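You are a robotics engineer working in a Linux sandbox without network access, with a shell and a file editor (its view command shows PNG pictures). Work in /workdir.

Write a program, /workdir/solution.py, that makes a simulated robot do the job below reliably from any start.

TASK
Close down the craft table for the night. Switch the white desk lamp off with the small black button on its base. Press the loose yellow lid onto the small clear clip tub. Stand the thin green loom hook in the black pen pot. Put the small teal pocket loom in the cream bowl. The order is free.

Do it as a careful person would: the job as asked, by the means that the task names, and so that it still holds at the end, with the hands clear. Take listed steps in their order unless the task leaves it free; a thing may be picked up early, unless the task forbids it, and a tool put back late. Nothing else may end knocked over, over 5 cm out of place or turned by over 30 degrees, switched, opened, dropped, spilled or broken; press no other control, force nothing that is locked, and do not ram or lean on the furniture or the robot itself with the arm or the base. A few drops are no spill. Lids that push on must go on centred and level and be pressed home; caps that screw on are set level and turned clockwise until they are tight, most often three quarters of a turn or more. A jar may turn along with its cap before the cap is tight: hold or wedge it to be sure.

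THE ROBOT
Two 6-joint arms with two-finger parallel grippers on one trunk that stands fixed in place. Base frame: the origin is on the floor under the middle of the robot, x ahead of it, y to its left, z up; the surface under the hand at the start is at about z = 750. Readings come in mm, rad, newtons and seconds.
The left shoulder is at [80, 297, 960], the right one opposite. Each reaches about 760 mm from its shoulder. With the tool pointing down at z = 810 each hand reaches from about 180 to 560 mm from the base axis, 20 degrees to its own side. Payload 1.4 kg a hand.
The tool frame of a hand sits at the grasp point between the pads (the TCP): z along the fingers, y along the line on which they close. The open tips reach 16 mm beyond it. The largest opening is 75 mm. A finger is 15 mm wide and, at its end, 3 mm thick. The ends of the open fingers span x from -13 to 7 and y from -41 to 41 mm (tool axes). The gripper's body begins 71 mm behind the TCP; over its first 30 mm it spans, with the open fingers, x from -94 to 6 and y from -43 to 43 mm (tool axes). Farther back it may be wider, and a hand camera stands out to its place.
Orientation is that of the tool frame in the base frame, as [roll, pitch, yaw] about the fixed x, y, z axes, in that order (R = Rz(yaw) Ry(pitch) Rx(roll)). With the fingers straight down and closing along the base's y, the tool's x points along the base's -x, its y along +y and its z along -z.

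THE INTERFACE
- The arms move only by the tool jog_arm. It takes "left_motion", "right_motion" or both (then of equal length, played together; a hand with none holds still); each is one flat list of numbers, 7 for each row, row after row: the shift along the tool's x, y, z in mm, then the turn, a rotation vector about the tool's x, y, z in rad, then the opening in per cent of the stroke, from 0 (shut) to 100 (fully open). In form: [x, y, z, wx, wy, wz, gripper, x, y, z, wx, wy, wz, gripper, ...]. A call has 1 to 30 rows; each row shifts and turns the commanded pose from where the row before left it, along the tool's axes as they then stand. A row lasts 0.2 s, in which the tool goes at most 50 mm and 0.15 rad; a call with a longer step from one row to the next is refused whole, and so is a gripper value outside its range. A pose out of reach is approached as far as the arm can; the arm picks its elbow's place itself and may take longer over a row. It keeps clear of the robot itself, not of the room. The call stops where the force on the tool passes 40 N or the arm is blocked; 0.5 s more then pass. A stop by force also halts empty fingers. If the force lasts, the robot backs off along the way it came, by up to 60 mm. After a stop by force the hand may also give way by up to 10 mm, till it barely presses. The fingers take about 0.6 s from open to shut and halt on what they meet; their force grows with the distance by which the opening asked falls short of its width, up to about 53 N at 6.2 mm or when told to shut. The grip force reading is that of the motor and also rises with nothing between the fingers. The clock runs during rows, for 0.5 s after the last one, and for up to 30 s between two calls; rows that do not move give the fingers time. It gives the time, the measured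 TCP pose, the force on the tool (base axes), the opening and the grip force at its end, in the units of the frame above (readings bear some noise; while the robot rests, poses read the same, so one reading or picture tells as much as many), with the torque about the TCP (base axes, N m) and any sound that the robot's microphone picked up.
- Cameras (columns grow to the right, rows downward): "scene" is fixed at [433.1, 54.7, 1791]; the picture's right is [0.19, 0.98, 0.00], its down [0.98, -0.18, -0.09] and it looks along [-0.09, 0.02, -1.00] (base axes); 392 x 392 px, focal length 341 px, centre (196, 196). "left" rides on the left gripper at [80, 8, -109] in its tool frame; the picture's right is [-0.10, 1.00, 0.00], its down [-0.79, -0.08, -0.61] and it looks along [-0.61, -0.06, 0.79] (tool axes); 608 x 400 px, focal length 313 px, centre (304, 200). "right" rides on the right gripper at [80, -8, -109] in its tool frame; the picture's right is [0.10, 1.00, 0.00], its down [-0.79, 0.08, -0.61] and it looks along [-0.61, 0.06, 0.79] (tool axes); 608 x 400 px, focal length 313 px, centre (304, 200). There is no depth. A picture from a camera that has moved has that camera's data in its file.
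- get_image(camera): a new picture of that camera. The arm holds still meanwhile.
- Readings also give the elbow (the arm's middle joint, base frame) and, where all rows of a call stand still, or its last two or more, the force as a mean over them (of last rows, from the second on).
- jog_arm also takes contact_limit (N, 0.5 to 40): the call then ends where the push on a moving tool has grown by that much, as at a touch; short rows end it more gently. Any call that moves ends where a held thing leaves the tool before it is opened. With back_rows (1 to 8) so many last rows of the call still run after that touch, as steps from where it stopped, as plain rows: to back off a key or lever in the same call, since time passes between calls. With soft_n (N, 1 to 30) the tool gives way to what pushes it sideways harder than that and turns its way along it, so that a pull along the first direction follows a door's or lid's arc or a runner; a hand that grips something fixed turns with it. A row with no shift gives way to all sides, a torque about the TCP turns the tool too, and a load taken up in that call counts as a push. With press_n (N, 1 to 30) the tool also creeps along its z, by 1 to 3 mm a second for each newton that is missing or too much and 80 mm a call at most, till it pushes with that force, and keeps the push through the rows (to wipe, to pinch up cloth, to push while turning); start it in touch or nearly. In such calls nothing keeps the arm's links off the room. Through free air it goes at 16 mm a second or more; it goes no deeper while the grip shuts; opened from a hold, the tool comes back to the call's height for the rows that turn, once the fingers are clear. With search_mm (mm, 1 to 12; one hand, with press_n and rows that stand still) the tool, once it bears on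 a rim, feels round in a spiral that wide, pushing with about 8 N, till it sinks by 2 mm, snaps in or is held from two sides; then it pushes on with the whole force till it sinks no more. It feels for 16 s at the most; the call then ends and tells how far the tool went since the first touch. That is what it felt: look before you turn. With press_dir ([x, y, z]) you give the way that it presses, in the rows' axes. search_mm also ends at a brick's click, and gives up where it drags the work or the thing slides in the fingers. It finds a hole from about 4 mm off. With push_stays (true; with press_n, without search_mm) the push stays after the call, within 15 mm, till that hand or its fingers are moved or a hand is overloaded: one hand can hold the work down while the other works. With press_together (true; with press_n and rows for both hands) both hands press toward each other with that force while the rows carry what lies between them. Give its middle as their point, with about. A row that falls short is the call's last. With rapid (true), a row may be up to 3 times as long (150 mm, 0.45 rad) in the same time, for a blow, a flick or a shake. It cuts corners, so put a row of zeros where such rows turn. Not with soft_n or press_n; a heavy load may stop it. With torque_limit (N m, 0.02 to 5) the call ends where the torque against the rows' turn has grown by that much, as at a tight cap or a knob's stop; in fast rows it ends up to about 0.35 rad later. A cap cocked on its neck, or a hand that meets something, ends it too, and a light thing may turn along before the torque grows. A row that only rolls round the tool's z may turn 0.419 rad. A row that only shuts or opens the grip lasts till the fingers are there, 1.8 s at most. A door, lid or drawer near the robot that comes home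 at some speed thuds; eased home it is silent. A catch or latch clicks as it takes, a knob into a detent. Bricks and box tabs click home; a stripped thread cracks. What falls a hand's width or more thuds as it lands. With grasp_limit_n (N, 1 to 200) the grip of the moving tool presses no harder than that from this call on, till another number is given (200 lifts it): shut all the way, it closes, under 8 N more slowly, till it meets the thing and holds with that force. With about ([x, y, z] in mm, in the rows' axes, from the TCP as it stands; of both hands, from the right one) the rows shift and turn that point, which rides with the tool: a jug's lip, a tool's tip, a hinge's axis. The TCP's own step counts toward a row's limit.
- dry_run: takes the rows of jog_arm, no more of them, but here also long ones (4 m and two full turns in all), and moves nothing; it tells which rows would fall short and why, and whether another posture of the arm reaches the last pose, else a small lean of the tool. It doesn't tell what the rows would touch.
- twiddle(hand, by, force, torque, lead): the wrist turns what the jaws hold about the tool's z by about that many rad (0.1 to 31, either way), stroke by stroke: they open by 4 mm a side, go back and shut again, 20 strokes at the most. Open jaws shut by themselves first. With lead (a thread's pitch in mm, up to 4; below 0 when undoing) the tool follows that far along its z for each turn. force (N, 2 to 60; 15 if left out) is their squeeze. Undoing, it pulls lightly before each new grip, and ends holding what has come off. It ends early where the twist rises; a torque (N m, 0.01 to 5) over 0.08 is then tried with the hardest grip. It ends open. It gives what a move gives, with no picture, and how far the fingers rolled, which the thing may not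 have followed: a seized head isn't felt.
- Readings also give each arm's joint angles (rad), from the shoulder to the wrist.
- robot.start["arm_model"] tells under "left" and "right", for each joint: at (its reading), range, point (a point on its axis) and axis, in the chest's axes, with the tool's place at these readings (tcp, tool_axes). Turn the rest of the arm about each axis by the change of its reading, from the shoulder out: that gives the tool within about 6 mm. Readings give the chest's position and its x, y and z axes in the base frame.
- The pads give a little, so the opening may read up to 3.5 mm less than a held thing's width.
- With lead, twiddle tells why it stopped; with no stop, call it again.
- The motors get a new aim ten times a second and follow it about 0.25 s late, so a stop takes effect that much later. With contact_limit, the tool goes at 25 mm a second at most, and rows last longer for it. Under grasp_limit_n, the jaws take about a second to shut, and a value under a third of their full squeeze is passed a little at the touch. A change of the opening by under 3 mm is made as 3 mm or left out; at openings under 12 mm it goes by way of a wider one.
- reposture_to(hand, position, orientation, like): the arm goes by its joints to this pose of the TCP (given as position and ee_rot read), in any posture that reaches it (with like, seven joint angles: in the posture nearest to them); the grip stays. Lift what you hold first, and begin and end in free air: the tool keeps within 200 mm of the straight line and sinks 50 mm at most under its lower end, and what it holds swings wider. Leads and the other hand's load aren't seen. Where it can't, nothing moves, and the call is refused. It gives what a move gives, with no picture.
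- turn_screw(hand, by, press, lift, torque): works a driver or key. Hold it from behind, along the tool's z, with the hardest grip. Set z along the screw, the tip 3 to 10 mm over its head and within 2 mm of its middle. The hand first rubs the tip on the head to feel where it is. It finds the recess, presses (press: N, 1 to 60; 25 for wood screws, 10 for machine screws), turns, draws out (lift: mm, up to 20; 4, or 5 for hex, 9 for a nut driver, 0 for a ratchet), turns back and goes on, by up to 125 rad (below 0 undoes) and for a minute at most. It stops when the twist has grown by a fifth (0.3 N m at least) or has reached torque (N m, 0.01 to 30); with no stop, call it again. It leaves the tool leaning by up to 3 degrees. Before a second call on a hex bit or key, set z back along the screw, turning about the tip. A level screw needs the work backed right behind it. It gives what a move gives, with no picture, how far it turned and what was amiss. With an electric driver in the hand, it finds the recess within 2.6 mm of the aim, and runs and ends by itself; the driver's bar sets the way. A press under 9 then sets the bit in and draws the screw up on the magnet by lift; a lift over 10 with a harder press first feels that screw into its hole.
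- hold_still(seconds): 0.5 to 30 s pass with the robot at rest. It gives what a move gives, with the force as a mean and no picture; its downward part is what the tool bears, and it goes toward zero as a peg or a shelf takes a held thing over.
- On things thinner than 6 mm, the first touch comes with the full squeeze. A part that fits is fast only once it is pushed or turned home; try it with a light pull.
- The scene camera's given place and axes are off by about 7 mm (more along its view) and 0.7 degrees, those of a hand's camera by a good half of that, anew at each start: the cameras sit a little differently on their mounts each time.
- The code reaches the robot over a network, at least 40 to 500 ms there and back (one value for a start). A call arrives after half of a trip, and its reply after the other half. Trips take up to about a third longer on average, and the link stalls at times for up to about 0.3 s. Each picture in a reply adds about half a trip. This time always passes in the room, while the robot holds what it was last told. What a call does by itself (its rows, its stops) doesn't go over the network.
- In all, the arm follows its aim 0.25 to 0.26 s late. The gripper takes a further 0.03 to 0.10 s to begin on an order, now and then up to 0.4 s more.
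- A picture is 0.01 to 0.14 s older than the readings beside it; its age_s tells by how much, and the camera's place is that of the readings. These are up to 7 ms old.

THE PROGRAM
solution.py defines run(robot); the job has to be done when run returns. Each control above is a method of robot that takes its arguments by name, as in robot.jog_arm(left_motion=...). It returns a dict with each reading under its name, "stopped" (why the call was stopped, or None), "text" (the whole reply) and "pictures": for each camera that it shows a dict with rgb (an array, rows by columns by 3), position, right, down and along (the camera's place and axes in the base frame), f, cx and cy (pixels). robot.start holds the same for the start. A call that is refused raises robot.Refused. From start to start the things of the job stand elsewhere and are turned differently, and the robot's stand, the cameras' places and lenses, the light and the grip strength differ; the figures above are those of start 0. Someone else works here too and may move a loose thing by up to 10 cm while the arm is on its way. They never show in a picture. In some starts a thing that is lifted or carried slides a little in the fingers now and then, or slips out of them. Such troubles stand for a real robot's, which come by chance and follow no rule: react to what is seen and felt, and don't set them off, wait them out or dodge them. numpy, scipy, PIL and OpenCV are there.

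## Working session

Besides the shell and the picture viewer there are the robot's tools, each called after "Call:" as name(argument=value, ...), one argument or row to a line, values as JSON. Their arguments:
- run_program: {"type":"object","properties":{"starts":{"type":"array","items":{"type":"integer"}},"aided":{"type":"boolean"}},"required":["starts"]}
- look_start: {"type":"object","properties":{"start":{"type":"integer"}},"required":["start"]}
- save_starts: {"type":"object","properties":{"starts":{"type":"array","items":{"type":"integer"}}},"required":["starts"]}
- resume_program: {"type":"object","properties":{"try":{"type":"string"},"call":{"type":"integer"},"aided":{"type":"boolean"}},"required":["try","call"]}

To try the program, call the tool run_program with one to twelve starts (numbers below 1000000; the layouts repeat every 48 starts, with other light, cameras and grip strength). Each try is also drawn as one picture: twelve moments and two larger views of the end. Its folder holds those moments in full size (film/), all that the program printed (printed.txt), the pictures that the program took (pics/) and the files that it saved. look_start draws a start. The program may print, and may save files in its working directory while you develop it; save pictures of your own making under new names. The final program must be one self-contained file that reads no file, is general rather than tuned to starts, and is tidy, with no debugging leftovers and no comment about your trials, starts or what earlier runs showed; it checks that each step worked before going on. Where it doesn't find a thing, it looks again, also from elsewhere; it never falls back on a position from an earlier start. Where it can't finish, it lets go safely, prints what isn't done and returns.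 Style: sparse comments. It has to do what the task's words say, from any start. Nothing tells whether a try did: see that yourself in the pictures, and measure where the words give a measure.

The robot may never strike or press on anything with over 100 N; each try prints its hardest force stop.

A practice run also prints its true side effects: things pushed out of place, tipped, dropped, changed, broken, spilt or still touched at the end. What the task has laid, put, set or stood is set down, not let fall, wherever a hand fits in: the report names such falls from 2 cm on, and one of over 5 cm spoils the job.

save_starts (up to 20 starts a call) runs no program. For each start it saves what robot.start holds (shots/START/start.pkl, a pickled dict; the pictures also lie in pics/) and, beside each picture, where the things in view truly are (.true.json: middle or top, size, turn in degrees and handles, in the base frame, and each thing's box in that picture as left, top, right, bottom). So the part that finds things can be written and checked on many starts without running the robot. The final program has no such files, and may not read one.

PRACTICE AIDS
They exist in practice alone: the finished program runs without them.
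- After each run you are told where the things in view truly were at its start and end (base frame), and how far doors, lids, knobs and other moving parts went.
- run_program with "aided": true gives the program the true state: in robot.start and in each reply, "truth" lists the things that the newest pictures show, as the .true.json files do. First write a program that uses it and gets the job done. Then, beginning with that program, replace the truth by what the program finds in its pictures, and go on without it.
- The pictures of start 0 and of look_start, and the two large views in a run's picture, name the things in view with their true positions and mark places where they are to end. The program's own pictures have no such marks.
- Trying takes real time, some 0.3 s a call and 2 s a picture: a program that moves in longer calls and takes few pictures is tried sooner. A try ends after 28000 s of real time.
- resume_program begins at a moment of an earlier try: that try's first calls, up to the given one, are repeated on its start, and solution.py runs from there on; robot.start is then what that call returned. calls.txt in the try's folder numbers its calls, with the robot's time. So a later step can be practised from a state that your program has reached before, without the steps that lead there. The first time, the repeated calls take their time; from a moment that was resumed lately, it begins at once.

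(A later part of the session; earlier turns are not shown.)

```bash
cd /workdir; ls; ls runs | tail -20; wc -l src/*.py dev/wrap.py; cat build.sh; cat dev/sum.sh
```

```text
build.sh
dev
pics
runs
shots
solution.py
src
start0
005_start0
006_start0
007_start0
008_start0
008_start17
008_start18
008_start19
008_start22
008_start24
008_start33
008_start4
008_start7
008_start9
009_start0
010_start1
010_start2
010_start3
010_start4
010_start7
010_start9
  136 src/a_kin.py
  326 src/b_calib.py
  257 src/c_arm.py
  277 src/d_see.py
  178 src/e_plan.py
  457 src/f_job.py
   62 dev/wrap.py
 1693 total
#!/bin/sh
# build.sh [dev]: concatenate the parts into solution.py
cd /workdir
cat src/a_*.py src/b_*.py src/c_*.py src/d_*.py src/e_*.py src/f_*.py > solution.py
[ "$1" = dev ] && cat dev/wrap.py >> solution.py
[ -n "$2" ] && cat "$2" >> solution.py
python -m py_compile solution.py && rm -rf __pycache__
#!/bin/sh
# short digest of the logs of a run number
for d in /workdir/runs/$1*; do echo "== $d"; grep -E "TROUBLE|FIT|>>|Error|^ *set_down|^ *sweep|^(close|stow|stand|switch|recover)" $d/log.txt | sed -E 's/^ +//; s/mv#([0-9]+).*>>/#\1/; s/\(.*//; s/ +/ /g' | uniq | tr '\n' ';' | cut -c1-${2:-900}; echo; done
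```

```bash
cd /workdir; cat src/f_job.py
```

```text
# ---------------------------------------------------------------- the job

# Poses for a sweep over the table: distance from the shoulder, swing, tilt, lean and roll in degrees.
SWEEP = [(200, -5, -6, 0, 0), (250, -8, 8, 12, 35), (330, -5, 32, 0, -20), (370, -35, 35, -12, 0),
         (330, -38, 12, 12, -35), (270, -42, -3, 0, 35), (290, -62, 3, -10, 0)]
# Height and distance for a close look; radius and top as an obstacle.
THINGS = {"pot": (860, 250, 41, 897), "lamp": (765, 300, 86, 772), "bowl": (780, 270, 53, 788),
          "tub": (775, 200, 33, 782), "lid": (755, 220, 34, 761), "loom": (755, 220, 36, 774),
          "hook": (753, 310, 5, 757)}
SQUEEZE = {"lid": 22, "loom": 28, "hook": 200}


class Lookout:
    """Takes the pictures and keeps track of where the things are."""

    def __init__(self, robot):
        self.robot, self.survey = robot, Survey(robot.start)
        self.arms = {hand: Arm(robot, hand, self.survey.models[hand]) for hand in HANDS}
        self.room, self.where, self.hints = Room(self.arms), {}, {}
        self.overview = []

    def stance(self, arm, radius, swing, tilt=0, lean=0, roll=0):
        swing, lean, roll = SIDE[arm.hand] * DEG * np.array([swing, lean, roll])
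        p = at_height(shoulder(arm.hand) + radius * heading(swing), 985)
        return arm.joints(p, aim(swing, tilt * DEG) @ turn(0, lean) @ turn(2, roll))

    def park(self, arm):
        goal = self.stance(arm, 200, 18)
        if norm(goal - arm.q) > 0.15:
            self.room.travel(arm, goal)

    def go(self, arm, q):
        other = self.arms[OTHER[arm.hand]]
        if not len(other.load):
            self.park(other)
        self.room.travel(arm, q)

    def picture(self, arm, reply=None):
        reply = reply or self.robot.get_image(camera=arm.hand)
        view, other = View(reply["pictures"][arm.hand], arm.hand, arm.q, arm.sense), self.arms[OTHER[arm.hand]]
        view.place, view.axes = arm.model.camera(arm.q + arm.slack, arm.sense)
        for part in arm.outline():
            view.hide(part, 4)
        if len(other.load):
            return view
        view.hide_balls(other.balls(other.q))
        self.survey.add(view)
        arm.slack = view.slack
        return view

    def sweep(self, offset=0):
        views = []
        for arm in self.arms.values():
            if len(self.arms[OTHER[arm.hand]].load):
                continue
            for radius, swing, *rest in SWEEP:
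                q = self.stance(arm, radius, swing + offset, *rest)
                if self.room.clearance(arm, q[None], ["arm"])[0] > 10:
                    self.go(arm, q)
                    views.append(self.picture(arm))
        return views

    def begin(self):
        views = [self.picture(arm, self.robot.start) for arm in self.arms.values()] + self.sweep()
        for hand in HANDS:
            self.survey.find_fingers(hand)
        self.survey.retie()
        self.overview = views
        for kind in THINGS:
            self.hints[kind] = hints(self.masked(views, kind), kind)
            for near in self.hints[kind][:1]:
                pose = measure(self.masked(views, kind), kind, near)
                self.note(kind, np.r_[near, 0] if pose is None and kind in ("tub", "bowl", "lid", "loom") else pose)

    def masked(self, views, kind):
        """Copies of the pictures in which the pot's pens and a held thing don't count."""
        views = [copy.copy(view) for view in views]
        for view in views:
            view.free = view.free.copy()
            arm = self.arms[view.hand]
            if kind in HUES and "pot" in self.where:
                pot = np.r_[circle(42, TABLE, 12), circle(50, PENCIL_TOP + 3, 12)] + at_height(self.where["pot"], 0)
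                if ((pot - view.place) @ view.axes[:, 2]).min() > 10:
                    view.hide(pot, 2)
            if len(arm.load):
                view.hide_balls(placed(arm.load, *arm.model.tool(view.q + view.slack, view.sense)))
        return views

    def note(self, kind, pose):
        if pose is None:
            return
        room, (_, _, radius, top) = self.room, THINGS[kind]
        self.where[kind], self.hints[kind] = pose, [middle(kind, pose), *self.hints.get(kind, [])[1:]]
        spots = [middle(kind, pose)]
        if kind == "hook":
            spots = pose[:2] + np.arange(0, HOOK_LENGTH + 1, 16)[:, None] * heading(pose[2])[:2]
        room.posts[kind] = np.array([[*spot, radius, top] for spot in spots])
        room.boxes.pop("any " + kind, None)
        if kind == "pot":
            room.parts[kind], room.balls["pencils"] = pen_balls(pose), pencil_balls(pose)
            room.posts["pot wall"] = np.array([[*pose[:2], 42, 850]])
        elif kind == "bowl":
            room.parts[kind] = np.c_[np.r_[circle(50, 783, 40), circle(44, 772, 30)] + at_height(pose, 0), np.full(70, 4.0)]
        elif kind == "lamp":
            room.balls["shade"], room.posts["chest"] = lamp_balls(pose), chest_posts(pose)

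    def look(self, kind, near, apart=(), further=1.0):
        """A picture of a place, by the arm that holds something or else by the one that sees it best."""
        def dislike(rays):
            slope = np.arccos(-rays[:, 2]) - 0.3 * bool(apart)
            return slope ** 2 + sum(3 * np.maximum(0, 0.55 - norm(rays - unit(target - view.place))) for view in apart)

        target = at_height(near, THINGS[kind][0])
        own = ["arm", kind, *["pot wall", "pencils"] * (kind == "pot")]
        arms = [arm for arm in self.arms.values() if len(arm.load)] or self.arms.values()
        options = [(*self.room.vantage(arm, target, further * THINGS[kind][1], own, dislike), arm) for arm in arms]
        _, q, arm = min(options, key=lambda option: option[0] + norm(target - shoulder(option[2].hand)) / 1000)
        if q is None:
            return []
        arm.grip = arm.grip if len(arm.load) else 100.0
        self.go(arm, q)
        return [self.picture(arm)]

    def inspect(self, kind, near):
        views = self.look(kind, near) if kind == "pot" else []
        for _ in range(2):
            views += self.look(kind, near, views)
            pose = measure(self.masked(views, kind), kind, near) if views else None
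            if pose is not None:
                self.hints[kind] = []
                self.note(kind, pose)
                return True
        return False

    def find(self, kind):
        """Fix a thing's place from close by. Where it is not there, search around it and then the whole table."""
        last = self.hints[kind][:1]
        for search in range(4):
            if search == 1 and last:
                if kind == "pot":
                    self.room.posts[kind] = np.array([[*last[0], 150, PENCIL_TOP]])
                views = [view for angle in YAWS[::6] for view in self.look(kind, last[0] + 60 * heading(angle)[:2], (), 1.3)]
                self.hints[kind] = hints(self.masked(views, kind), kind, around(last[0], 200)) if views else []
            elif search:
                self.hints[kind] = hints(self.masked(self.sweep(24 - 10 * search), kind), kind)
            if any(self.inspect(kind, near) for near in self.hints[kind][:3]):
                return
        raise Trouble(f"the {kind} was not found")

    def free_spots(self, kind):
        """Middles of bare parts of the table with room for a thing, the nearest first."""
        box = np.array([170, -420, 640, 480])
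        bare = sum(view.grain(box)[1].astype(int) for view in self.overview) > 0
        bare = cv2.morphologyEx(bare.astype(np.uint8), cv2.MORPH_CLOSE, np.ones((15, 15), np.uint8))
        for name, posts in self.room.posts.items():
            for x, y, radius, _ in posts:
                cv2.circle(bare, (int(x - box[0]), int(y - box[1])), int(radius) + 10, 0, -1) if name != kind else None
        room = cv2.distanceTransform(np.pad(bare, 1), cv2.DIST_L2, 3)[1:-1:35, 1:-1:35]
        spots = np.argwhere(room > (72 if kind == "hook" else 52))[:, ::-1] * 35 + box[:2]
        spots = spots[np.argsort(norm(spots - [380, 0]) + norm(spots - self.where[kind][:2]) / 2)][:24]
        return np.c_[spots, np.full(len(spots), TABLE)]


class Job(Lookout):
    """The four steps, and the checks of their results."""

    def __init__(self, robot):
        super().__init__(robot)
        self.planner = Planner(self.room, self.where)
        self.held, self.snapped, self.lit = None, False, None

    def reach(self, arm, p, rot):
        q = arm.joints(p, rot)
        if not in_range(q):
            raise Trouble("a pose is out of reach")
        self.go(arm, q)

    def rise(self, arm, height):
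        """Lift the tool, drawing it in where it cannot go straight up."""
        p, rot = arm.pose()
        ways = [p + height * UP + back * unit(at_height(shoulder(arm.hand) - p, 0)) for back in (0, 15, 40)]
        arm.shift(next((way for way in ways if in_range(arm.joints(way, rot), 0.02)), p), rot, 14)

    def check_grip(self, arm, hold):
        if not max(hold.width - 4.5, 2) < arm.opening < hold.width + 4:
            raise Trouble(f"the {hold.kind} is not in the fingers as it should be")

    def pick(self, arm, hold, axes):
        kind, before = hold.kind, self.where[hold.kind]
        p, rot = hold.tool(at_height(before, TABLE), axes)
        arm.grip = 100 * hold.opening / STROKE
        self.reach(arm, p + 12 * UP - 55 * rot[:, 2], rot)
        pose = measure(self.masked([self.picture(arm)], kind), kind, before, before)
        if pose is None:
            raise Trouble(f"the {kind} is not where it was")
        twist = {"lid": 0, "loom": wrap(2 * (pose[2] - before[2])) / 2, "hook": wrap(pose[2] - before[2])}[kind]
        self.note(kind, pose)
        if norm(pose[:2] - before[:2]) > 12 or abs(twist) > 8 * DEG:
            raise Trouble(f"the {kind} has been moved")
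        p, rot = hold.tool(at_height(pose, TABLE), turn(2, twist) @ axes)
        arm.shift(p + 15 * UP, rot)
        arm.settle(p + 15 * UP, rot, 1.5)
        arm.shift(p + 3 * UP, rot, 6)
        if arm.lower(p, rot) > 3:
            raise Trouble(f"the fingers did not get down beside the {kind}")
        arm.set_grip(0, grasp_limit_n=SQUEEZE[kind])
        self.check_grip(arm, hold)
        self.held, arm.load = (arm, hold, at_height(pose, TABLE), turn(2, twist) @ axes), hold.load()
        del self.room.posts[kind]
        self.rise(arm, 42)
        self.check_grip(arm, hold)

    def let_go(self, arm, hold):
        arm.set_grip(hold.width + 12)
        self.held, arm.load = None, EMPTY
        self.rise(arm, 55)

    def set_down(self, arm, hold, p, axes):
        """Lay a held thing on the table."""
        pose = np.r_[p[:2], bearing(axes[:, 0])]
        hold.slide(np.zeros(3), np.zeros(3))
        p, rot = hold.tool(p, axes)
        self.reach(arm, p + 42 * UP, rot)
        arm.shift(p + 12 * UP, rot, 10)
        arm.lower(p, rot)
        self.let_go(arm, hold)
        self.note(hold.kind, pose)

    def fetch(self, kind):
        """Pick a thing up so that it can be put in its place, moving it on the table first if need be."""
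        for moves in range(3):
            self.find(kind)
            arm, hold, axes, stop = self.planner.fetch(kind, self.free_spots(kind) if moves < 2 else None)
            self.pick(arm, hold, axes)
            if stop is None:
                break
            self.set_down(arm, hold, *stop)
        return arm, hold

    def see_hold(self, arm, hold, view):
        """Correct the hold where the lid or the loom has slid between the fingers; tell by how much."""
        def shape(x):
            return arm.point((SHAPES[hold.kind] @ exp_rot(x[3:]).T + x[:3] - p) @ rot)

        self.check_grip(arm, hold)
        (p, rot), before = hold.as_picked, hold.p
        closing = np.abs(rot[:, 1])
        for patch in coloured(view, hold.kind):
            fit = fit_outline(view, patch, shape, np.zeros(6), np.r_[8 - 7 * closing, 0.01 + 0.15 * closing])
            if fit:
                slid = norm(fit[0][:3]) > 2.5 or norm(fit[0][3:]) > 2 * DEG
                hold.slide(slid * fit[0][:3], slid * fit[0][3:])
                arm.load, self.fit = hold.load(), fit[0]
                return norm(hold.p - before)
        raise Trouble(f"the {hold.kind} sits badly in the fingers")

    def home_pose(self, arm, hold, like=None):
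        cost, p, rot = self.planner.at_home(arm, hold, like)
        if cost == np.inf:
            raise Trouble(f"the {hold.kind} cannot be brought to its place as it is held")
        return p, rot

    def bring(self, arm, hold):
        """Carry the lid or the loom to where one picture shows both it and its place; give the tool's goal."""
        home = Planner.HOME[hold.kind]
        for _ in range(3):
            p, rot = self.home_pose(arm, hold)
            spots = p - np.array([[50, 0, 36], [42, 0, 75], [28, 0, 110], [0, 0, 100]])[int(home == "bowl"):] @ rot.T
            spots[:, 2] = np.maximum(spots[:, 2], p[2] + 36)
            clear = self.room.clearance(arm, arm.joints(spots, rot), ["arm"]) > 10
            self.reach(arm, spots[clear][0] if clear.any() else p + 45 * UP, rot)
            view, before = self.picture(arm), self.where[home]
            self.see_hold(arm, hold, view)
            pose = measure(self.masked([view], home), home, before)
            self.note(home, pose)
            if pose is None:
                self.find(home)
            elif norm(pose[:2] - before[:2]) < 10:
                return self.home_pose(arm, hold, rot)
        raise Trouble(f"the {home} cannot be made out")

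    def close_tub(self):
        self.find("tub")
        arm, hold = self.fetch("lid")
        for _ in range(3):
            p, rot = self.bring(arm, hold)
            arm.shift(p + 22 * UP, rot, 12)
            if self.see_hold(arm, hold, self.picture(arm)) > 1:
                p, rot = self.home_pose(arm, hold, rot)
            arm.shift(p + 11 * UP, rot, 5)
            arm.settle(p + 11 * UP, rot, 0.8)
            arm.heard = ""
            height = arm.lower(p - 3 * UP, rot) - 3
            self.check_grip(arm, hold)
            if -2 < height < 9 and arm.press(-hold.p @ hold.rot, (5, 10, 15, 19, 23, 27), "snap"):
                self.snapped = True
                return self.let_go(arm, hold)
            self.rise(arm, 30)
        raise Trouble("the lid did not snap on")

    def tub_is_closed(self):
        if not self.snapped:
            return False
        views = self.look("tub", self.where["tub"])
        pose = consensus([seen for view in views for seen in spot_flat(view, "lid", LID_SEAT)], np.pi)
        self.snapped = pose is not None
        self.note("tub", pose)
        return self.snapped

    def stow_loom(self):
        self.find("bowl")
        arm, hold = self.fetch("loom")
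        p, rot = self.bring(arm, hold)
        arm.shift(p + 40 * UP, rot)
        arm.shift(p + 10 * UP, rot, 8)
        if arm.lower(p - 2 * UP, rot) > 14:
            raise Trouble("the loom did not get down into the bowl")
        self.let_go(arm, hold)

    def loom_is_stowed(self):
        views = self.look("bowl", self.where["bowl"])
        bowl = measure(views, "bowl", self.where["bowl"]) if views else None
        for patch in coloured(views[0], "loom") if bowl is not None else []:
            spots = views[0].on_plane(np.argwhere(patch)[:, ::-1], BOWL_FLOOR + 8)
            if len(spots) > 300 and np.percentile(norm(spots[:, :2] - bowl[:2]), 98) < 52:
                return True
        return False

    def check_hook(self, arm, hold):
        """Let the other hand's camera see how the hook hangs; tell whether the pot is still below it."""
        other, (p, rot) = self.arms[OTHER[arm.hand]], arm.pose()
        _, q = self.room.vantage(other, at_height(self.where["pot"], 960), 380, ["pot", "pencils", "arm"],
                                 lambda rays: 3 * (1 - np.abs(rays @ rot[:, 1])))
        if q is None:
            return True
        other.grip = 100.0
        self.room.travel(other, q)
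        view = self.picture(other)
        self.park(other)
        axes = rot @ hold.as_picked[1].T
        pinch = np.array([hold.along, 0, HOOK_RADIUS])
        at = p + axes @ (pinch - hold.as_picked[0])
        for ends, _ in rods(view, p, rot[:, 1]):
            way = unit(ends[norm(ends - at).argmax()] - ends[norm(ends - at).argmin()]) @ axes
            if norm(ends - at).min() < 30 and abs(way[1]) < 0.2:
                twist = np.array([0, -np.arctan2(way[2], way[0]), 0])
                self.fit = np.degrees(twist), norm(ends - at)
                twist *= norm(twist) > 2.5 * DEG
                hold.slide(pinch - exp_rot(twist) @ pinch, twist)
                arm.load = hold.load()
        marks = np.c_[self.where["pot"][2:].reshape(3, 2), [MARKER_TOP - 3, PENCIL_TOP - 4, PENCIL_TOP - 4]]
        red = sample(cv2.dilate(reddish(view), np.ones((9, 9), np.uint8)), view.project(marks)) > 0.6
        return (red | ~view.sees(marks)).sum() >= 2

    def stand_hook(self):
        self.find("pot")
        arm, hold = self.fetch("hook")
        for _ in range(3):
            p, rot = self.home_pose(arm, hold)
            self.reach(arm, p + 180 * UP if in_range(arm.joints(p + 180 * UP, rot)) else p + 145 * UP, rot)
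            self.check_grip(arm, hold)
            if self.check_hook(arm, hold):
                break
            self.find("pot")
        p, rot = self.home_pose(arm, hold, rot)
        arm.shift(p + 145 * UP, rot)
        arm.settle(p + 145 * UP, rot, 1.8)
        self.check_grip(arm, hold)
        arm.shift(p + 12 * UP, rot, 10)
        if arm.lower(p, rot) > 25:
            raise Trouble("the hook did not get down into the pot")
        self.let_go(arm, hold)

    def hook_is_in_pot(self):
        pot, views = self.where["pot"], []
        for _ in range(3):
            views += self.look("pot", pot, views)
            for view in self.masked(views[-1:], "pot"):
                view.hide_balls(pencil_balls(pot, POT_FLOOR) + [0, 0, 0, 1])
                inside = np.r_[circle(36, 845, 16), circle(52, 885, 16)] + at_height(pot, 0)
                pixels = np.argwhere(hued(view, "hook") > 110)[:, ::-1]
                self.fit = (beyond(pixels, view.project(inside)) < 0).sum() if len(pixels) else 0
                if self.fit > 25:
                    return True
        return False

    def glow(self, view):
        """Brightness of the lamp's base against the whole picture."""
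        spots = np.r_[circle(40, 769), circle(68, 767)] + at_height(middle("lamp", self.where["lamp"]), 0)
        gray = view.rgb.mean(axis=2)
        return np.log(np.mean(sample(gray, view.project(spots[view.sees(spots)]))) / np.mean(gray[view.free > 0]))

    def switch_off(self):
        self.find("lamp")
        arm, p, rot, point = self.planner.poke(at_height(self.where["lamp"], BUTTON_TOP), ["lamp"])
        arm.grip = 0.0
        hover = p + 12 * UP - 55 * rot[:, 2]
        self.reach(arm, hover, rot)
        view = self.picture(arm)
        button, before = measure_button(view, self.where["lamp"]), self.glow(view)
        if button is None:
            raise Trouble("the lamp's button cannot be made out")
        p = at_height(button, BUTTON_TOP) - rot @ point
        arm.heard = ""
        arm.shift(p + 9 * UP, rot, 12)
        arm.settle(p + 9 * UP, rot, 1.5)
        arm.lower(p + 1 * UP, rot)
        self.lit = not arm.press(point, (2, 4, 6, 9, 12), "click")
        arm.shift(p + 15 * UP, rot, 8)
        arm.shift(hover, rot)
        self.fit = before, self.glow(self.picture(arm))

    def lamp_is_off(self):
        return self.lit is False

    def recover(self):
        """Free the hands after a step went wrong; what is still held goes back to where it lay."""
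        if self.held:
            arm, hold, *origin = self.held
            self.rise(arm, 150 if hold.kind == "hook" and 860 < arm.pose()[0][2] < 1020 else 40)
            if arm.opening > 2:
                self.set_down(arm, hold, *origin)
            self.hints[hold.kind] = [arm.pose()[0][:2], *self.hints[hold.kind]]
            self.held, arm.load = None, EMPTY
        for arm in self.arms.values():
            if arm.pose()[0][2] < 810:
                arm.set_grip(arm.opening + 10)
                self.rise(arm, 55)

    def attempt(self, step, check):
        try:
            try:
                step()
            except Trouble as trouble:
                print(f"Once more, since {trouble}.")
                self.recover()
            return check()
        except Trouble as trouble:
            print(f"Once more, since {trouble}.")
            return False


def run(robot):
    job = Job(robot)
    steps = {"the lid is not on the tub": (job.close_tub, job.tub_is_closed),
             "the loom is not in the bowl": (job.stow_loom, job.loom_is_stowed),
             "the hook is not in the pot": (job.stand_hook, job.hook_is_in_pot),
             "the lamp is not off": (job.switch_off, job.lamp_is_off)}
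    job.begin()
    for _ in range(2):
        for name, (step, check) in list(steps.items()):
            if any(job.attempt(step, check) for _ in range(3)):
                del steps[name]
    for arm in job.arms.values():
        job.park(arm)
    print("Not done: " + "; ".join(steps) if steps else "All done.")
```

```bash
cd /workdir; cat src/c_arm.py; cat dev/wrap.py
```

```text
# ---------------------------------------------------------------- motion

FINGER = np.array([[7, 0, 16], [-3, 0, 16], [7, 3, 16], [-3, 3, 16], [-50, 0, -38], [-70, 0, -56],
                   [7, 24, -55], [7, 24, -70], [-94, 24, -70]], float)
RAILS = np.array(list(itertools.product((-94.0, 7), (-45, 45), (-64, -92))))
SHUT_TIP = np.array(list(itertools.product((-7.5, 7.5), (-3, 3), [15.7])))

# Balls (x, y, z, radius) that fill the links, each in its own frame.
FINGER_BALLS = np.array([[-3, 1, 11, 4.5], [3, 1, 11, 4.5], [-7, 1, 3, 5.5], [2, 1, 3, 5.5], [-15, 2, -6, 6],
                         [1.5, 2, -6, 6], [-22, 3, -17, 8], [0, 3, -16, 7.5], [-33, 5, -31, 10], [-17, 5, -31, 10],
                         [-2, 5, -28, 9.5], [-48, 9, -50, 14], [-27, 9, -50, 15], [-6, 9, -46, 14],
                         [-82, 10, -64, 12], [-8, 10, -64, 16]])
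HAND_BALLS = np.array([[x, y, -82, 21] for x in (-76, -44, -12) for y in (-27, 0, 27)]
                      + [[-44, 0, z, 35] for z in (-115, -150, -185)]
                      + [[87, 0, -123, 22], [55, 0, -123, 10], [20, 0, -123, 10]], float)
UPPER_BALLS = np.array([[0, 0, z, 48] for z in (0, 66, 132, 198, 264)], float)
FORE_BALLS = np.array([[x, 0, 55, 42] for x in (40, 95, 150, 200)], float)
WRIST_BALLS = np.array([[0, 0, 0, 46], [64, 0, 68, 48]], float)
EMPTY = np.zeros((0, 4))


def placed(balls, p, rot):
    centres = p[..., None, :] + balls[:, :3] @ np.swapaxes(rot, -1, -2)
    return np.concatenate([centres, np.broadcast_to(balls[:, 3:], centres.shape[:-1] + (1,))], axis=-1)


class Arm:
    """One soft arm, steered by its joints so that friction and stiffness can be allowed for."""

    FRICTION = np.array([3.5, 11, 5, 4, 4, 5]) * 1e-3
    STIFFNESS = np.array([80.0, 80, 80, 10, 10, 10]) * 1e3

    def __init__(self, robot, hand, model):
        self.robot, self.hand, self.model = robot, hand, model
        self.sense, self.drag, self.slack, self.grip = np.zeros(6), np.zeros(6), np.zeros(6), 100.0
        self.load, self.heard = EMPTY, ""
        self.read(robot.start)
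        self.order = self.q

    def read(self, reply):
        hand = self.hand
        rot = Rotation.from_euler("xyz", reply[hand + "_ee_rot"]).as_matrix()
        self.q = inverse(hand, np.array(reply[hand + "_position"]), rot)
        self.opening, self.force = reply[hand + "_opening"], np.array(reply[hand + "_force"])
        self.reply = reply
        self.heard += "".join(line for line in reply["text"].splitlines() if line.startswith("heard"))

    def pose(self):
        return self.model.tool(self.q + self.slack, self.sense)

    def point(self, local):
        p, rot = self.pose()
        return p + local @ rot.T

    def joints(self, p, rot):
        return self.model.joints(p, rot, self.sense) - self.slack

    def outline(self):
        """Corner points of both fingers and of their rails."""
        fingers = [(FINGER + [0, self.opening / 2, 0]) * [1, side, 1] for side in (1, -1)]
        return [self.point(part) for part in (*fingers, RAILS)]

    def balls(self, q, opening=None, load=None):
        finger = FINGER_BALLS + [0, (self.opening if opening is None else opening) / 2, 0, 0]
        hand = np.r_[HAND_BALLS, finger, finger * [1, -1, 1, 1], self.load if load is None else load]
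        parts = zip((UPPER_BALLS, FORE_BALLS, WRIST_BALLS, hand), self.model.frames(q))
        return np.concatenate([placed(balls, *frame) for balls, frame in parts], axis=-2)

    def send(self, orders, **options):
        """Give the motors these aims in turn; tell whether all were carried out."""
        p, rot = forward(self.hand, np.array([self.order, *orders]))
        back = np.swapaxes(rot[:-1], 1, 2)
        rows = []
        for shift, twist in zip(apply(back, p[1:] - p[:-1]), log_rot(back @ rot[1:])):
            n = int(max(norm(shift) / 48, norm(twist) / 0.145)) + 1
            rows += [[*shift / n @ exp_rot(twist * k / n), *twist / n, self.grip] for k in range(n)]
        self.order = orders[-1]
        for part in np.array_split(np.array(rows), (len(rows) + 29) // 30):
            self.read(self.robot.jog_arm(**{self.hand + "_motion": part.ravel().tolist()}, **options))
            if self.reply["stopped"] or "out of reach" in self.reply["text"]:
                self.order, self.drag = self.q, np.zeros(6)
                return False
        return True

    def follow(self, path, last):
        """Run through joint angles, leading each joint by its friction."""
        orders = []
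        for q in path:
            self.drag = np.clip(self.drag + (q - last) / 0.001, -1, 1)
            self.sense = np.clip(self.sense + (q - last) / 0.002, -1, 1)
            orders.append(np.clip(q + self.FRICTION * self.drag, LOW + 0.005, HIGH - 0.005))
            last = q
        return self.send(orders)

    def glide(self, path, speed):
        """Go along a path through free air, with a soft start and stop; speed in mm a row."""
        p, rot = forward(self.hand, path)
        twist = norm(log_rot(rot[1:] @ np.swapaxes(rot[:-1], 1, 2)))
        way = np.r_[0, np.cumsum(np.maximum(norm(np.diff(p, axis=0)), 330 * twist) + 1e-6)]
        rows = np.arange(int(way[-1] / speed) + 2)
        pace = np.cumsum(np.minimum(np.minimum(rows, rows[::-1]) * 0.4 + 0.3, 1))
        marks = pace / pace[-1] * way[-1]
        done = self.follow(np.stack([np.interp(marks, way, joint) for joint in path.T], axis=1), self.q)
        self.order = self.q + self.FRICTION * self.drag
        return done

    def line(self, p, rot):
        """Joint angles along the straight way to a pose."""
        here, axes = self.pose()
        t = np.linspace(0, 1, 13)[:, None]
        path = self.joints(here + t * (p - here), exp_rot(t * log_rot(rot @ axes.T)) @ axes)
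        return path + (self.q - path[0]) * (1 - t)

    def shift(self, p, rot, speed=18):
        path = self.line(p, rot)
        if not in_range(path[-1], 0.005) or np.isnan(path).any():
            raise Trouble("a pose is out of reach")
        if not self.glide(path, speed):
            raise Trouble("a move was cut short")

    def settle(self, p, rot, tolerance=0.8, slack=2.5):
        """Nudge the tool until it stands within tolerance sideways and within slack in height."""
        for _ in range(6):
            miss = p - self.pose()[0]
            if norm(miss[:2]) < tolerance and abs(miss[2]) < slack:
                return
            self.shift(p, rot, 4)

    def lower(self, p, rot):
        """Feel down to a pose in short steps; tell the height that is left where the tool stalls."""
        stalls, height = 0, self.pose()[0][2] - p[2]
        while height > 0.6 and stalls < 2:
            step = min(height + 0.3, 2.0)
            self.shift(p + (height - step) * UP, rot, 4)
            before, height = height, self.pose()[0][2] - p[2]
            stalls = stalls + 1 if before - height < 0.3 else 0
        return height

    def press(self, point, forces, sound):
        """Push a point of the tool straight down, ever harder, until the sound is heard; then let up."""
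        slope, rot = jacobian(self.hand, self.q), forward(self.hand, self.q)[1]
        give = -(slope[2] + np.cross(slope[3:].T, rot @ point)[:, 2]) / self.STIFFNESS
        rest, start = self.order, self.point(point)
        for force in forces:
            if sound in self.heard or norm(self.point(point) - start) > 15:
                break
            if not self.send([rest + force * give]):
                return sound in self.heard
        self.send([rest])
        return sound in self.heard

    def set_grip(self, opening, **options):
        self.grip = float(np.clip(100 * opening / STROKE, 0, 100))
        self.send([self.order], **options)


class Room:
    """What the arms have to keep clear of."""

    MARGIN = 18.0
    FIXED = np.array([[-90, -440, 790, 152, 440, 858], [-80, -35, 790, -12, 35, 1700]], float)

    def __init__(self, arms):
        self.arms = arms
        # Where a thing's post is left out, its finer parts count instead.
        self.posts, self.parts, self.balls = {}, {}, {}
        # Until they are found, the pot may stand anywhere and the lamp's shade hang anywhere far out.
        self.boxes = {"any pot": np.array([[165, -900, 0, 1000, 900, 932.0]]),
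                      "any lamp": np.array([[485, -900, 1040, 1000, 900, 1300.0]]),
                      "clutter": np.array([[165, -900, 0, 1000, 900, 770.0]])}
        self.dice = np.random.default_rng(0)

    def gaps(self, balls, arm, without=(), parts=True):
        """Distance of each ball from everything but its own arm."""
        def chosen(table, *more):
            return np.concatenate([*more, *(part for name, part in table.items() if name not in without)])

        other = self.arms[OTHER[arm.hand]]
        at = balls[..., None, :3]
        posts, boxes = chosen(self.posts, EMPTY), chosen(self.boxes, self.FIXED)
        spheres = chosen(self.balls, EMPTY if "arm" in without else other.balls(other.q),
                         *(self.parts.get(name, EMPTY) for name in without if parts))
        beside = np.stack([norm(at[..., :2] - posts[:, :2]) - posts[:, 2], at[..., 2] - posts[:, 3]], axis=-1)
        outside = np.maximum(boxes[:, :3] - at, at - boxes[:, 3:])
        gaps = [norm(np.maximum(part, 0)) + np.minimum(part.max(axis=-1), 0) for part in (beside, outside)]
        gaps.append(cdist(at.reshape(-1, 3), spheres[:, :3]).reshape(*at.shape[:-2], len(spheres)) - spheres[:, 3])
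        # The fingertips may touch the table.
        gaps.append(at[..., 2] - TABLE + 15 * (balls[..., 3:] < 8))
        return np.concatenate(gaps, axis=-1).min(axis=-1) - balls[..., 3]

    def clearance(self, arm, q, without=(), opening=None, load=None):
        """Least distance for each set of joint angles; far below zero where they are out of range."""
        result, valid = np.full(q.shape[:-1], -999.0), in_range(q)
        if valid.any():
            balls = arm.balls(q[valid], opening, load)
            own = norm(balls[:, 11:, None, :3] - balls[:, None, :3, :3]) - balls[:, 11:, None, 3] - 48
            result[valid] = np.minimum(self.gaps(balls, arm, without).min(axis=1), own.min(axis=(1, 2)))
        return result

    def route(self, arm, goal):
        """Corners of a clear way in joint space."""
        ends = np.array([arm.q, goal])
        at_ends = self.gaps(arm.balls(ends), arm).min(axis=1) - 2

        def clear(a, b):
            path = np.linspace(a, b, int(np.abs(b - a).max() / 0.035) + 3)[1:-1]
            need = np.minimum(self.MARGIN, (at_ends + 50 * norm(path[:, None] - ends)).min(axis=1))
            return (self.clearance(arm, np.clip(path, LOW + 0.041, HIGH - 0.041)) > need).all()

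        def length(vias):
            paths = [np.array([ends[0], *via, goal]) for via in vias]
            return [norm(np.diff(path, axis=0)).sum() + norm(np.diff(forward(arm.hand, path)[0], axis=0)).sum() / 200
                    for path in paths]

        if clear(*ends):
            return ends
        for spread in 0.06, 0.15, 0.3, 0.6:
            vias = ends[0] + self.dice.random((200, 1)) * (goal - ends[0]) + spread * self.dice.normal(size=(200, 6))
            vias = vias[self.clearance(arm, vias) > self.MARGIN + 6]
            leaving, arriving = [], []
            for via in vias[np.argsort(length(vias[:, None]))][:50]:
                left, arrived = clear(ends[0], via), clear(via, goal)
                if left and arrived:
                    return np.array([ends[0], via, goal])
                leaving += [via] * int(left)
                arriving += [via] * int(arrived)
            for first, second in itertools.product(leaving[:7], arriving[:7]):
                if clear(first, second):
                    return np.array([ends[0], first, second, goal])
        raise Trouble("there is no clear way")

    def travel(self, arm, goal):
        for corner in self.route(arm, goal)[1:]:
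            if not arm.glide(np.linspace(arm.q, corner, 25), 26 if len(arm.load) else 36):
                raise Trouble("a move was cut short")

    def vantage(self, arm, target, distance, without, dislike):
        """Cost and joint angles of the best pose for a picture of target; dislike rates the lines of sight."""
        radial = bearing(target - shoulder(arm.hand))
        options = np.array(list(itertools.product((1, 1.25, 1.6, 2.0), range(-60, 61, 30), range(-30, 71, 10),
                                                  (-80, -40, 0, 40, 80))))
        far = options[:, 0] * distance
        rot = aim(radial + options[:, 1] * DEG, options[:, 2] * DEG, options[:, 3] * DEG)
        place, axes = arm.model.eye()
        ray = rot @ axes @ unit(np.array([0, -0.42 if len(arm.load) else -0.3, 1]))
        q = arm.joints(target - far[:, None] * ray - rot @ place, rot)
        cost = (2 * np.log(options[:, 0]) + dislike(ray) + 0.1 * norm(q - arm.q)
                + 0.002 * np.abs(options[:, [1, 3]]).sum(axis=1))
        for group in np.array_split(np.argsort(np.where(in_range(q, 0.1), cost, 99)), 20):
            sight = target - np.linspace(0.15, 0.9, 12)[:, None] * (far[:, None] * ray)[group, None]
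            sight = np.concatenate([sight, np.full(sight.shape[:2] + (1,), 12.0)], axis=2)
            good = (self.clearance(arm, q[group]) > self.MARGIN + 6) & in_range(q[group], 0.1)
            good &= self.gaps(sight, arm, (*without, *self.boxes), False).min(axis=1) > -6
            if good.any():
                return cost[group[good][0]], q[group[good][0]]
        return np.inf, None


# ---- development wrapper
import pickle, time, traceback, functools
np.set_printoptions(precision=1, suppress=True, linewidth=220)
LOGF = open("log.txt", "w"); DEPTH = [0]; JOB = []; EXTRA = []; NCALL = [0]
def log(*a): print(" " * DEPTH[0] + " ".join(str(x) for x in a), file=LOGF, flush=True)
def brief(x):
    if isinstance(x, Arm): return x.hand
    if isinstance(x, Hold): return "Hold(%s %s tilt %.0f)" % (x.kind, x.p, np.degrees(np.arccos(-x.rot[2, 2])))
    if isinstance(x, View): return "view"
    if isinstance(x, np.ndarray):
        if x.shape == (3, 3): return "R(z=%s)" % np.array2string(x[:, 2], precision=2)
        return np.array2string(x, precision=2) if x.size <= 8 else "arr%s" % (x.shape,)
    if isinstance(x, (list, tuple)): return "[" + ", ".join(brief(y) for y in x[:5]) + "]"
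    if isinstance(x, float): return "%.2f" % x
    return "fn" if callable(x) else str(x)
def traced(f):
    @functools.wraps(f)
    def g(*a, **k):
        log("%s(%s) #%d" % (f.__name__, ", ".join(brief(x) for x in a if not isinstance(x, (Lookout, Planner))), NCALL[0])); DEPTH[0] += 1; t = time.time()
        try: r = f(*a, **k)
        except Trouble as e: log("TROUBLE", e); raise
        finally: DEPTH[0] -= 1
        if a and "fit" in getattr(a[0], "__dict__", {}): log(" FIT", brief(a[0].__dict__.pop("fit")))
        if r is not None: log(" =>", brief(r), "%.1fs" % (time.time() - t))
        return r
    return g
for cls in Lookout, Job:
    for n, f in list(vars(cls).items()):
        if callable(f) and not n.startswith("_") and n not in ("stance", "park", "go", "picture", "masked", "check_grip", "reach", "rise", "note", "free_spots", "attempt", "glow", "home_pose"): setattr(cls, n, traced(f))
for n in "lower", "press", "settle", "set_grip": setattr(Arm, n, traced(getattr(Arm, n)))
for n in "fetch", "poke": setattr(Planner, n, traced(getattr(Planner, n)))
measure = traced(measure); measure_button = traced(measure_button); hints = traced(hints)
_picture = Lookout.picture
def picture(self, arm, reply=None):
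    v = _picture(self, arm, reply); v.tool = arm.pose(); v.load = arm.load; v.opening = arm.opening; v.call = NCALL[0]; EXTRA.append(v)
    log("pic", len(EXTRA) - 1, arm.hand, "ties", v.ties, "slack", np.degrees(v.slack) * 10); return v
Lookout.picture = picture
_send = Arm.send
def send(self, orders, **o):
    ok = _send(self, orders, **o); r = self.reply
    extra = [l for l in r["text"].split("\n") if l and not l.startswith(("left_", "right_", "time_s", "chest")) and "joints allow" not in l and "stops so far" not in l]
    log("mv#%d %s t%.0f" % (NCALL[0], self.hand[0], r["time_s"]), self.pose()[0], "F", self.force, "o%.1f g%.0f" % (self.opening, r[self.hand + "_grip_force"]), *([">>", r["stopped"], extra] if extra or r["stopped"] else []))
    return ok
Arm.send = send
_init = Job.__init__
def init(self, robot): _init(self, robot); JOB.append(self)
Job.__init__ = init
class Counted:
    def __init__(self, robot): self.robot, self.start = robot, robot.start; self.Refused = robot.Refused
    def __getattr__(self, n):
        f = getattr(self.robot, n)
        def g(*a, **k): NCALL[0] += 1; return f(*a, **k)
        return g
_run = run
def run(robot):
    try: _run(Counted(robot))
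    except Exception: log(traceback.format_exc()); print(traceback.format_exc()[-700:])
    finally:
        j = JOB[0]
        pickle.dump(dict(start=robot.start, ties=j.survey.ties, views=[v.__dict__ for v in EXTRA], where=j.where, models={h: m.__dict__ for h, m in j.survey.models.items()}), open("log.pkl", "wb"))
```

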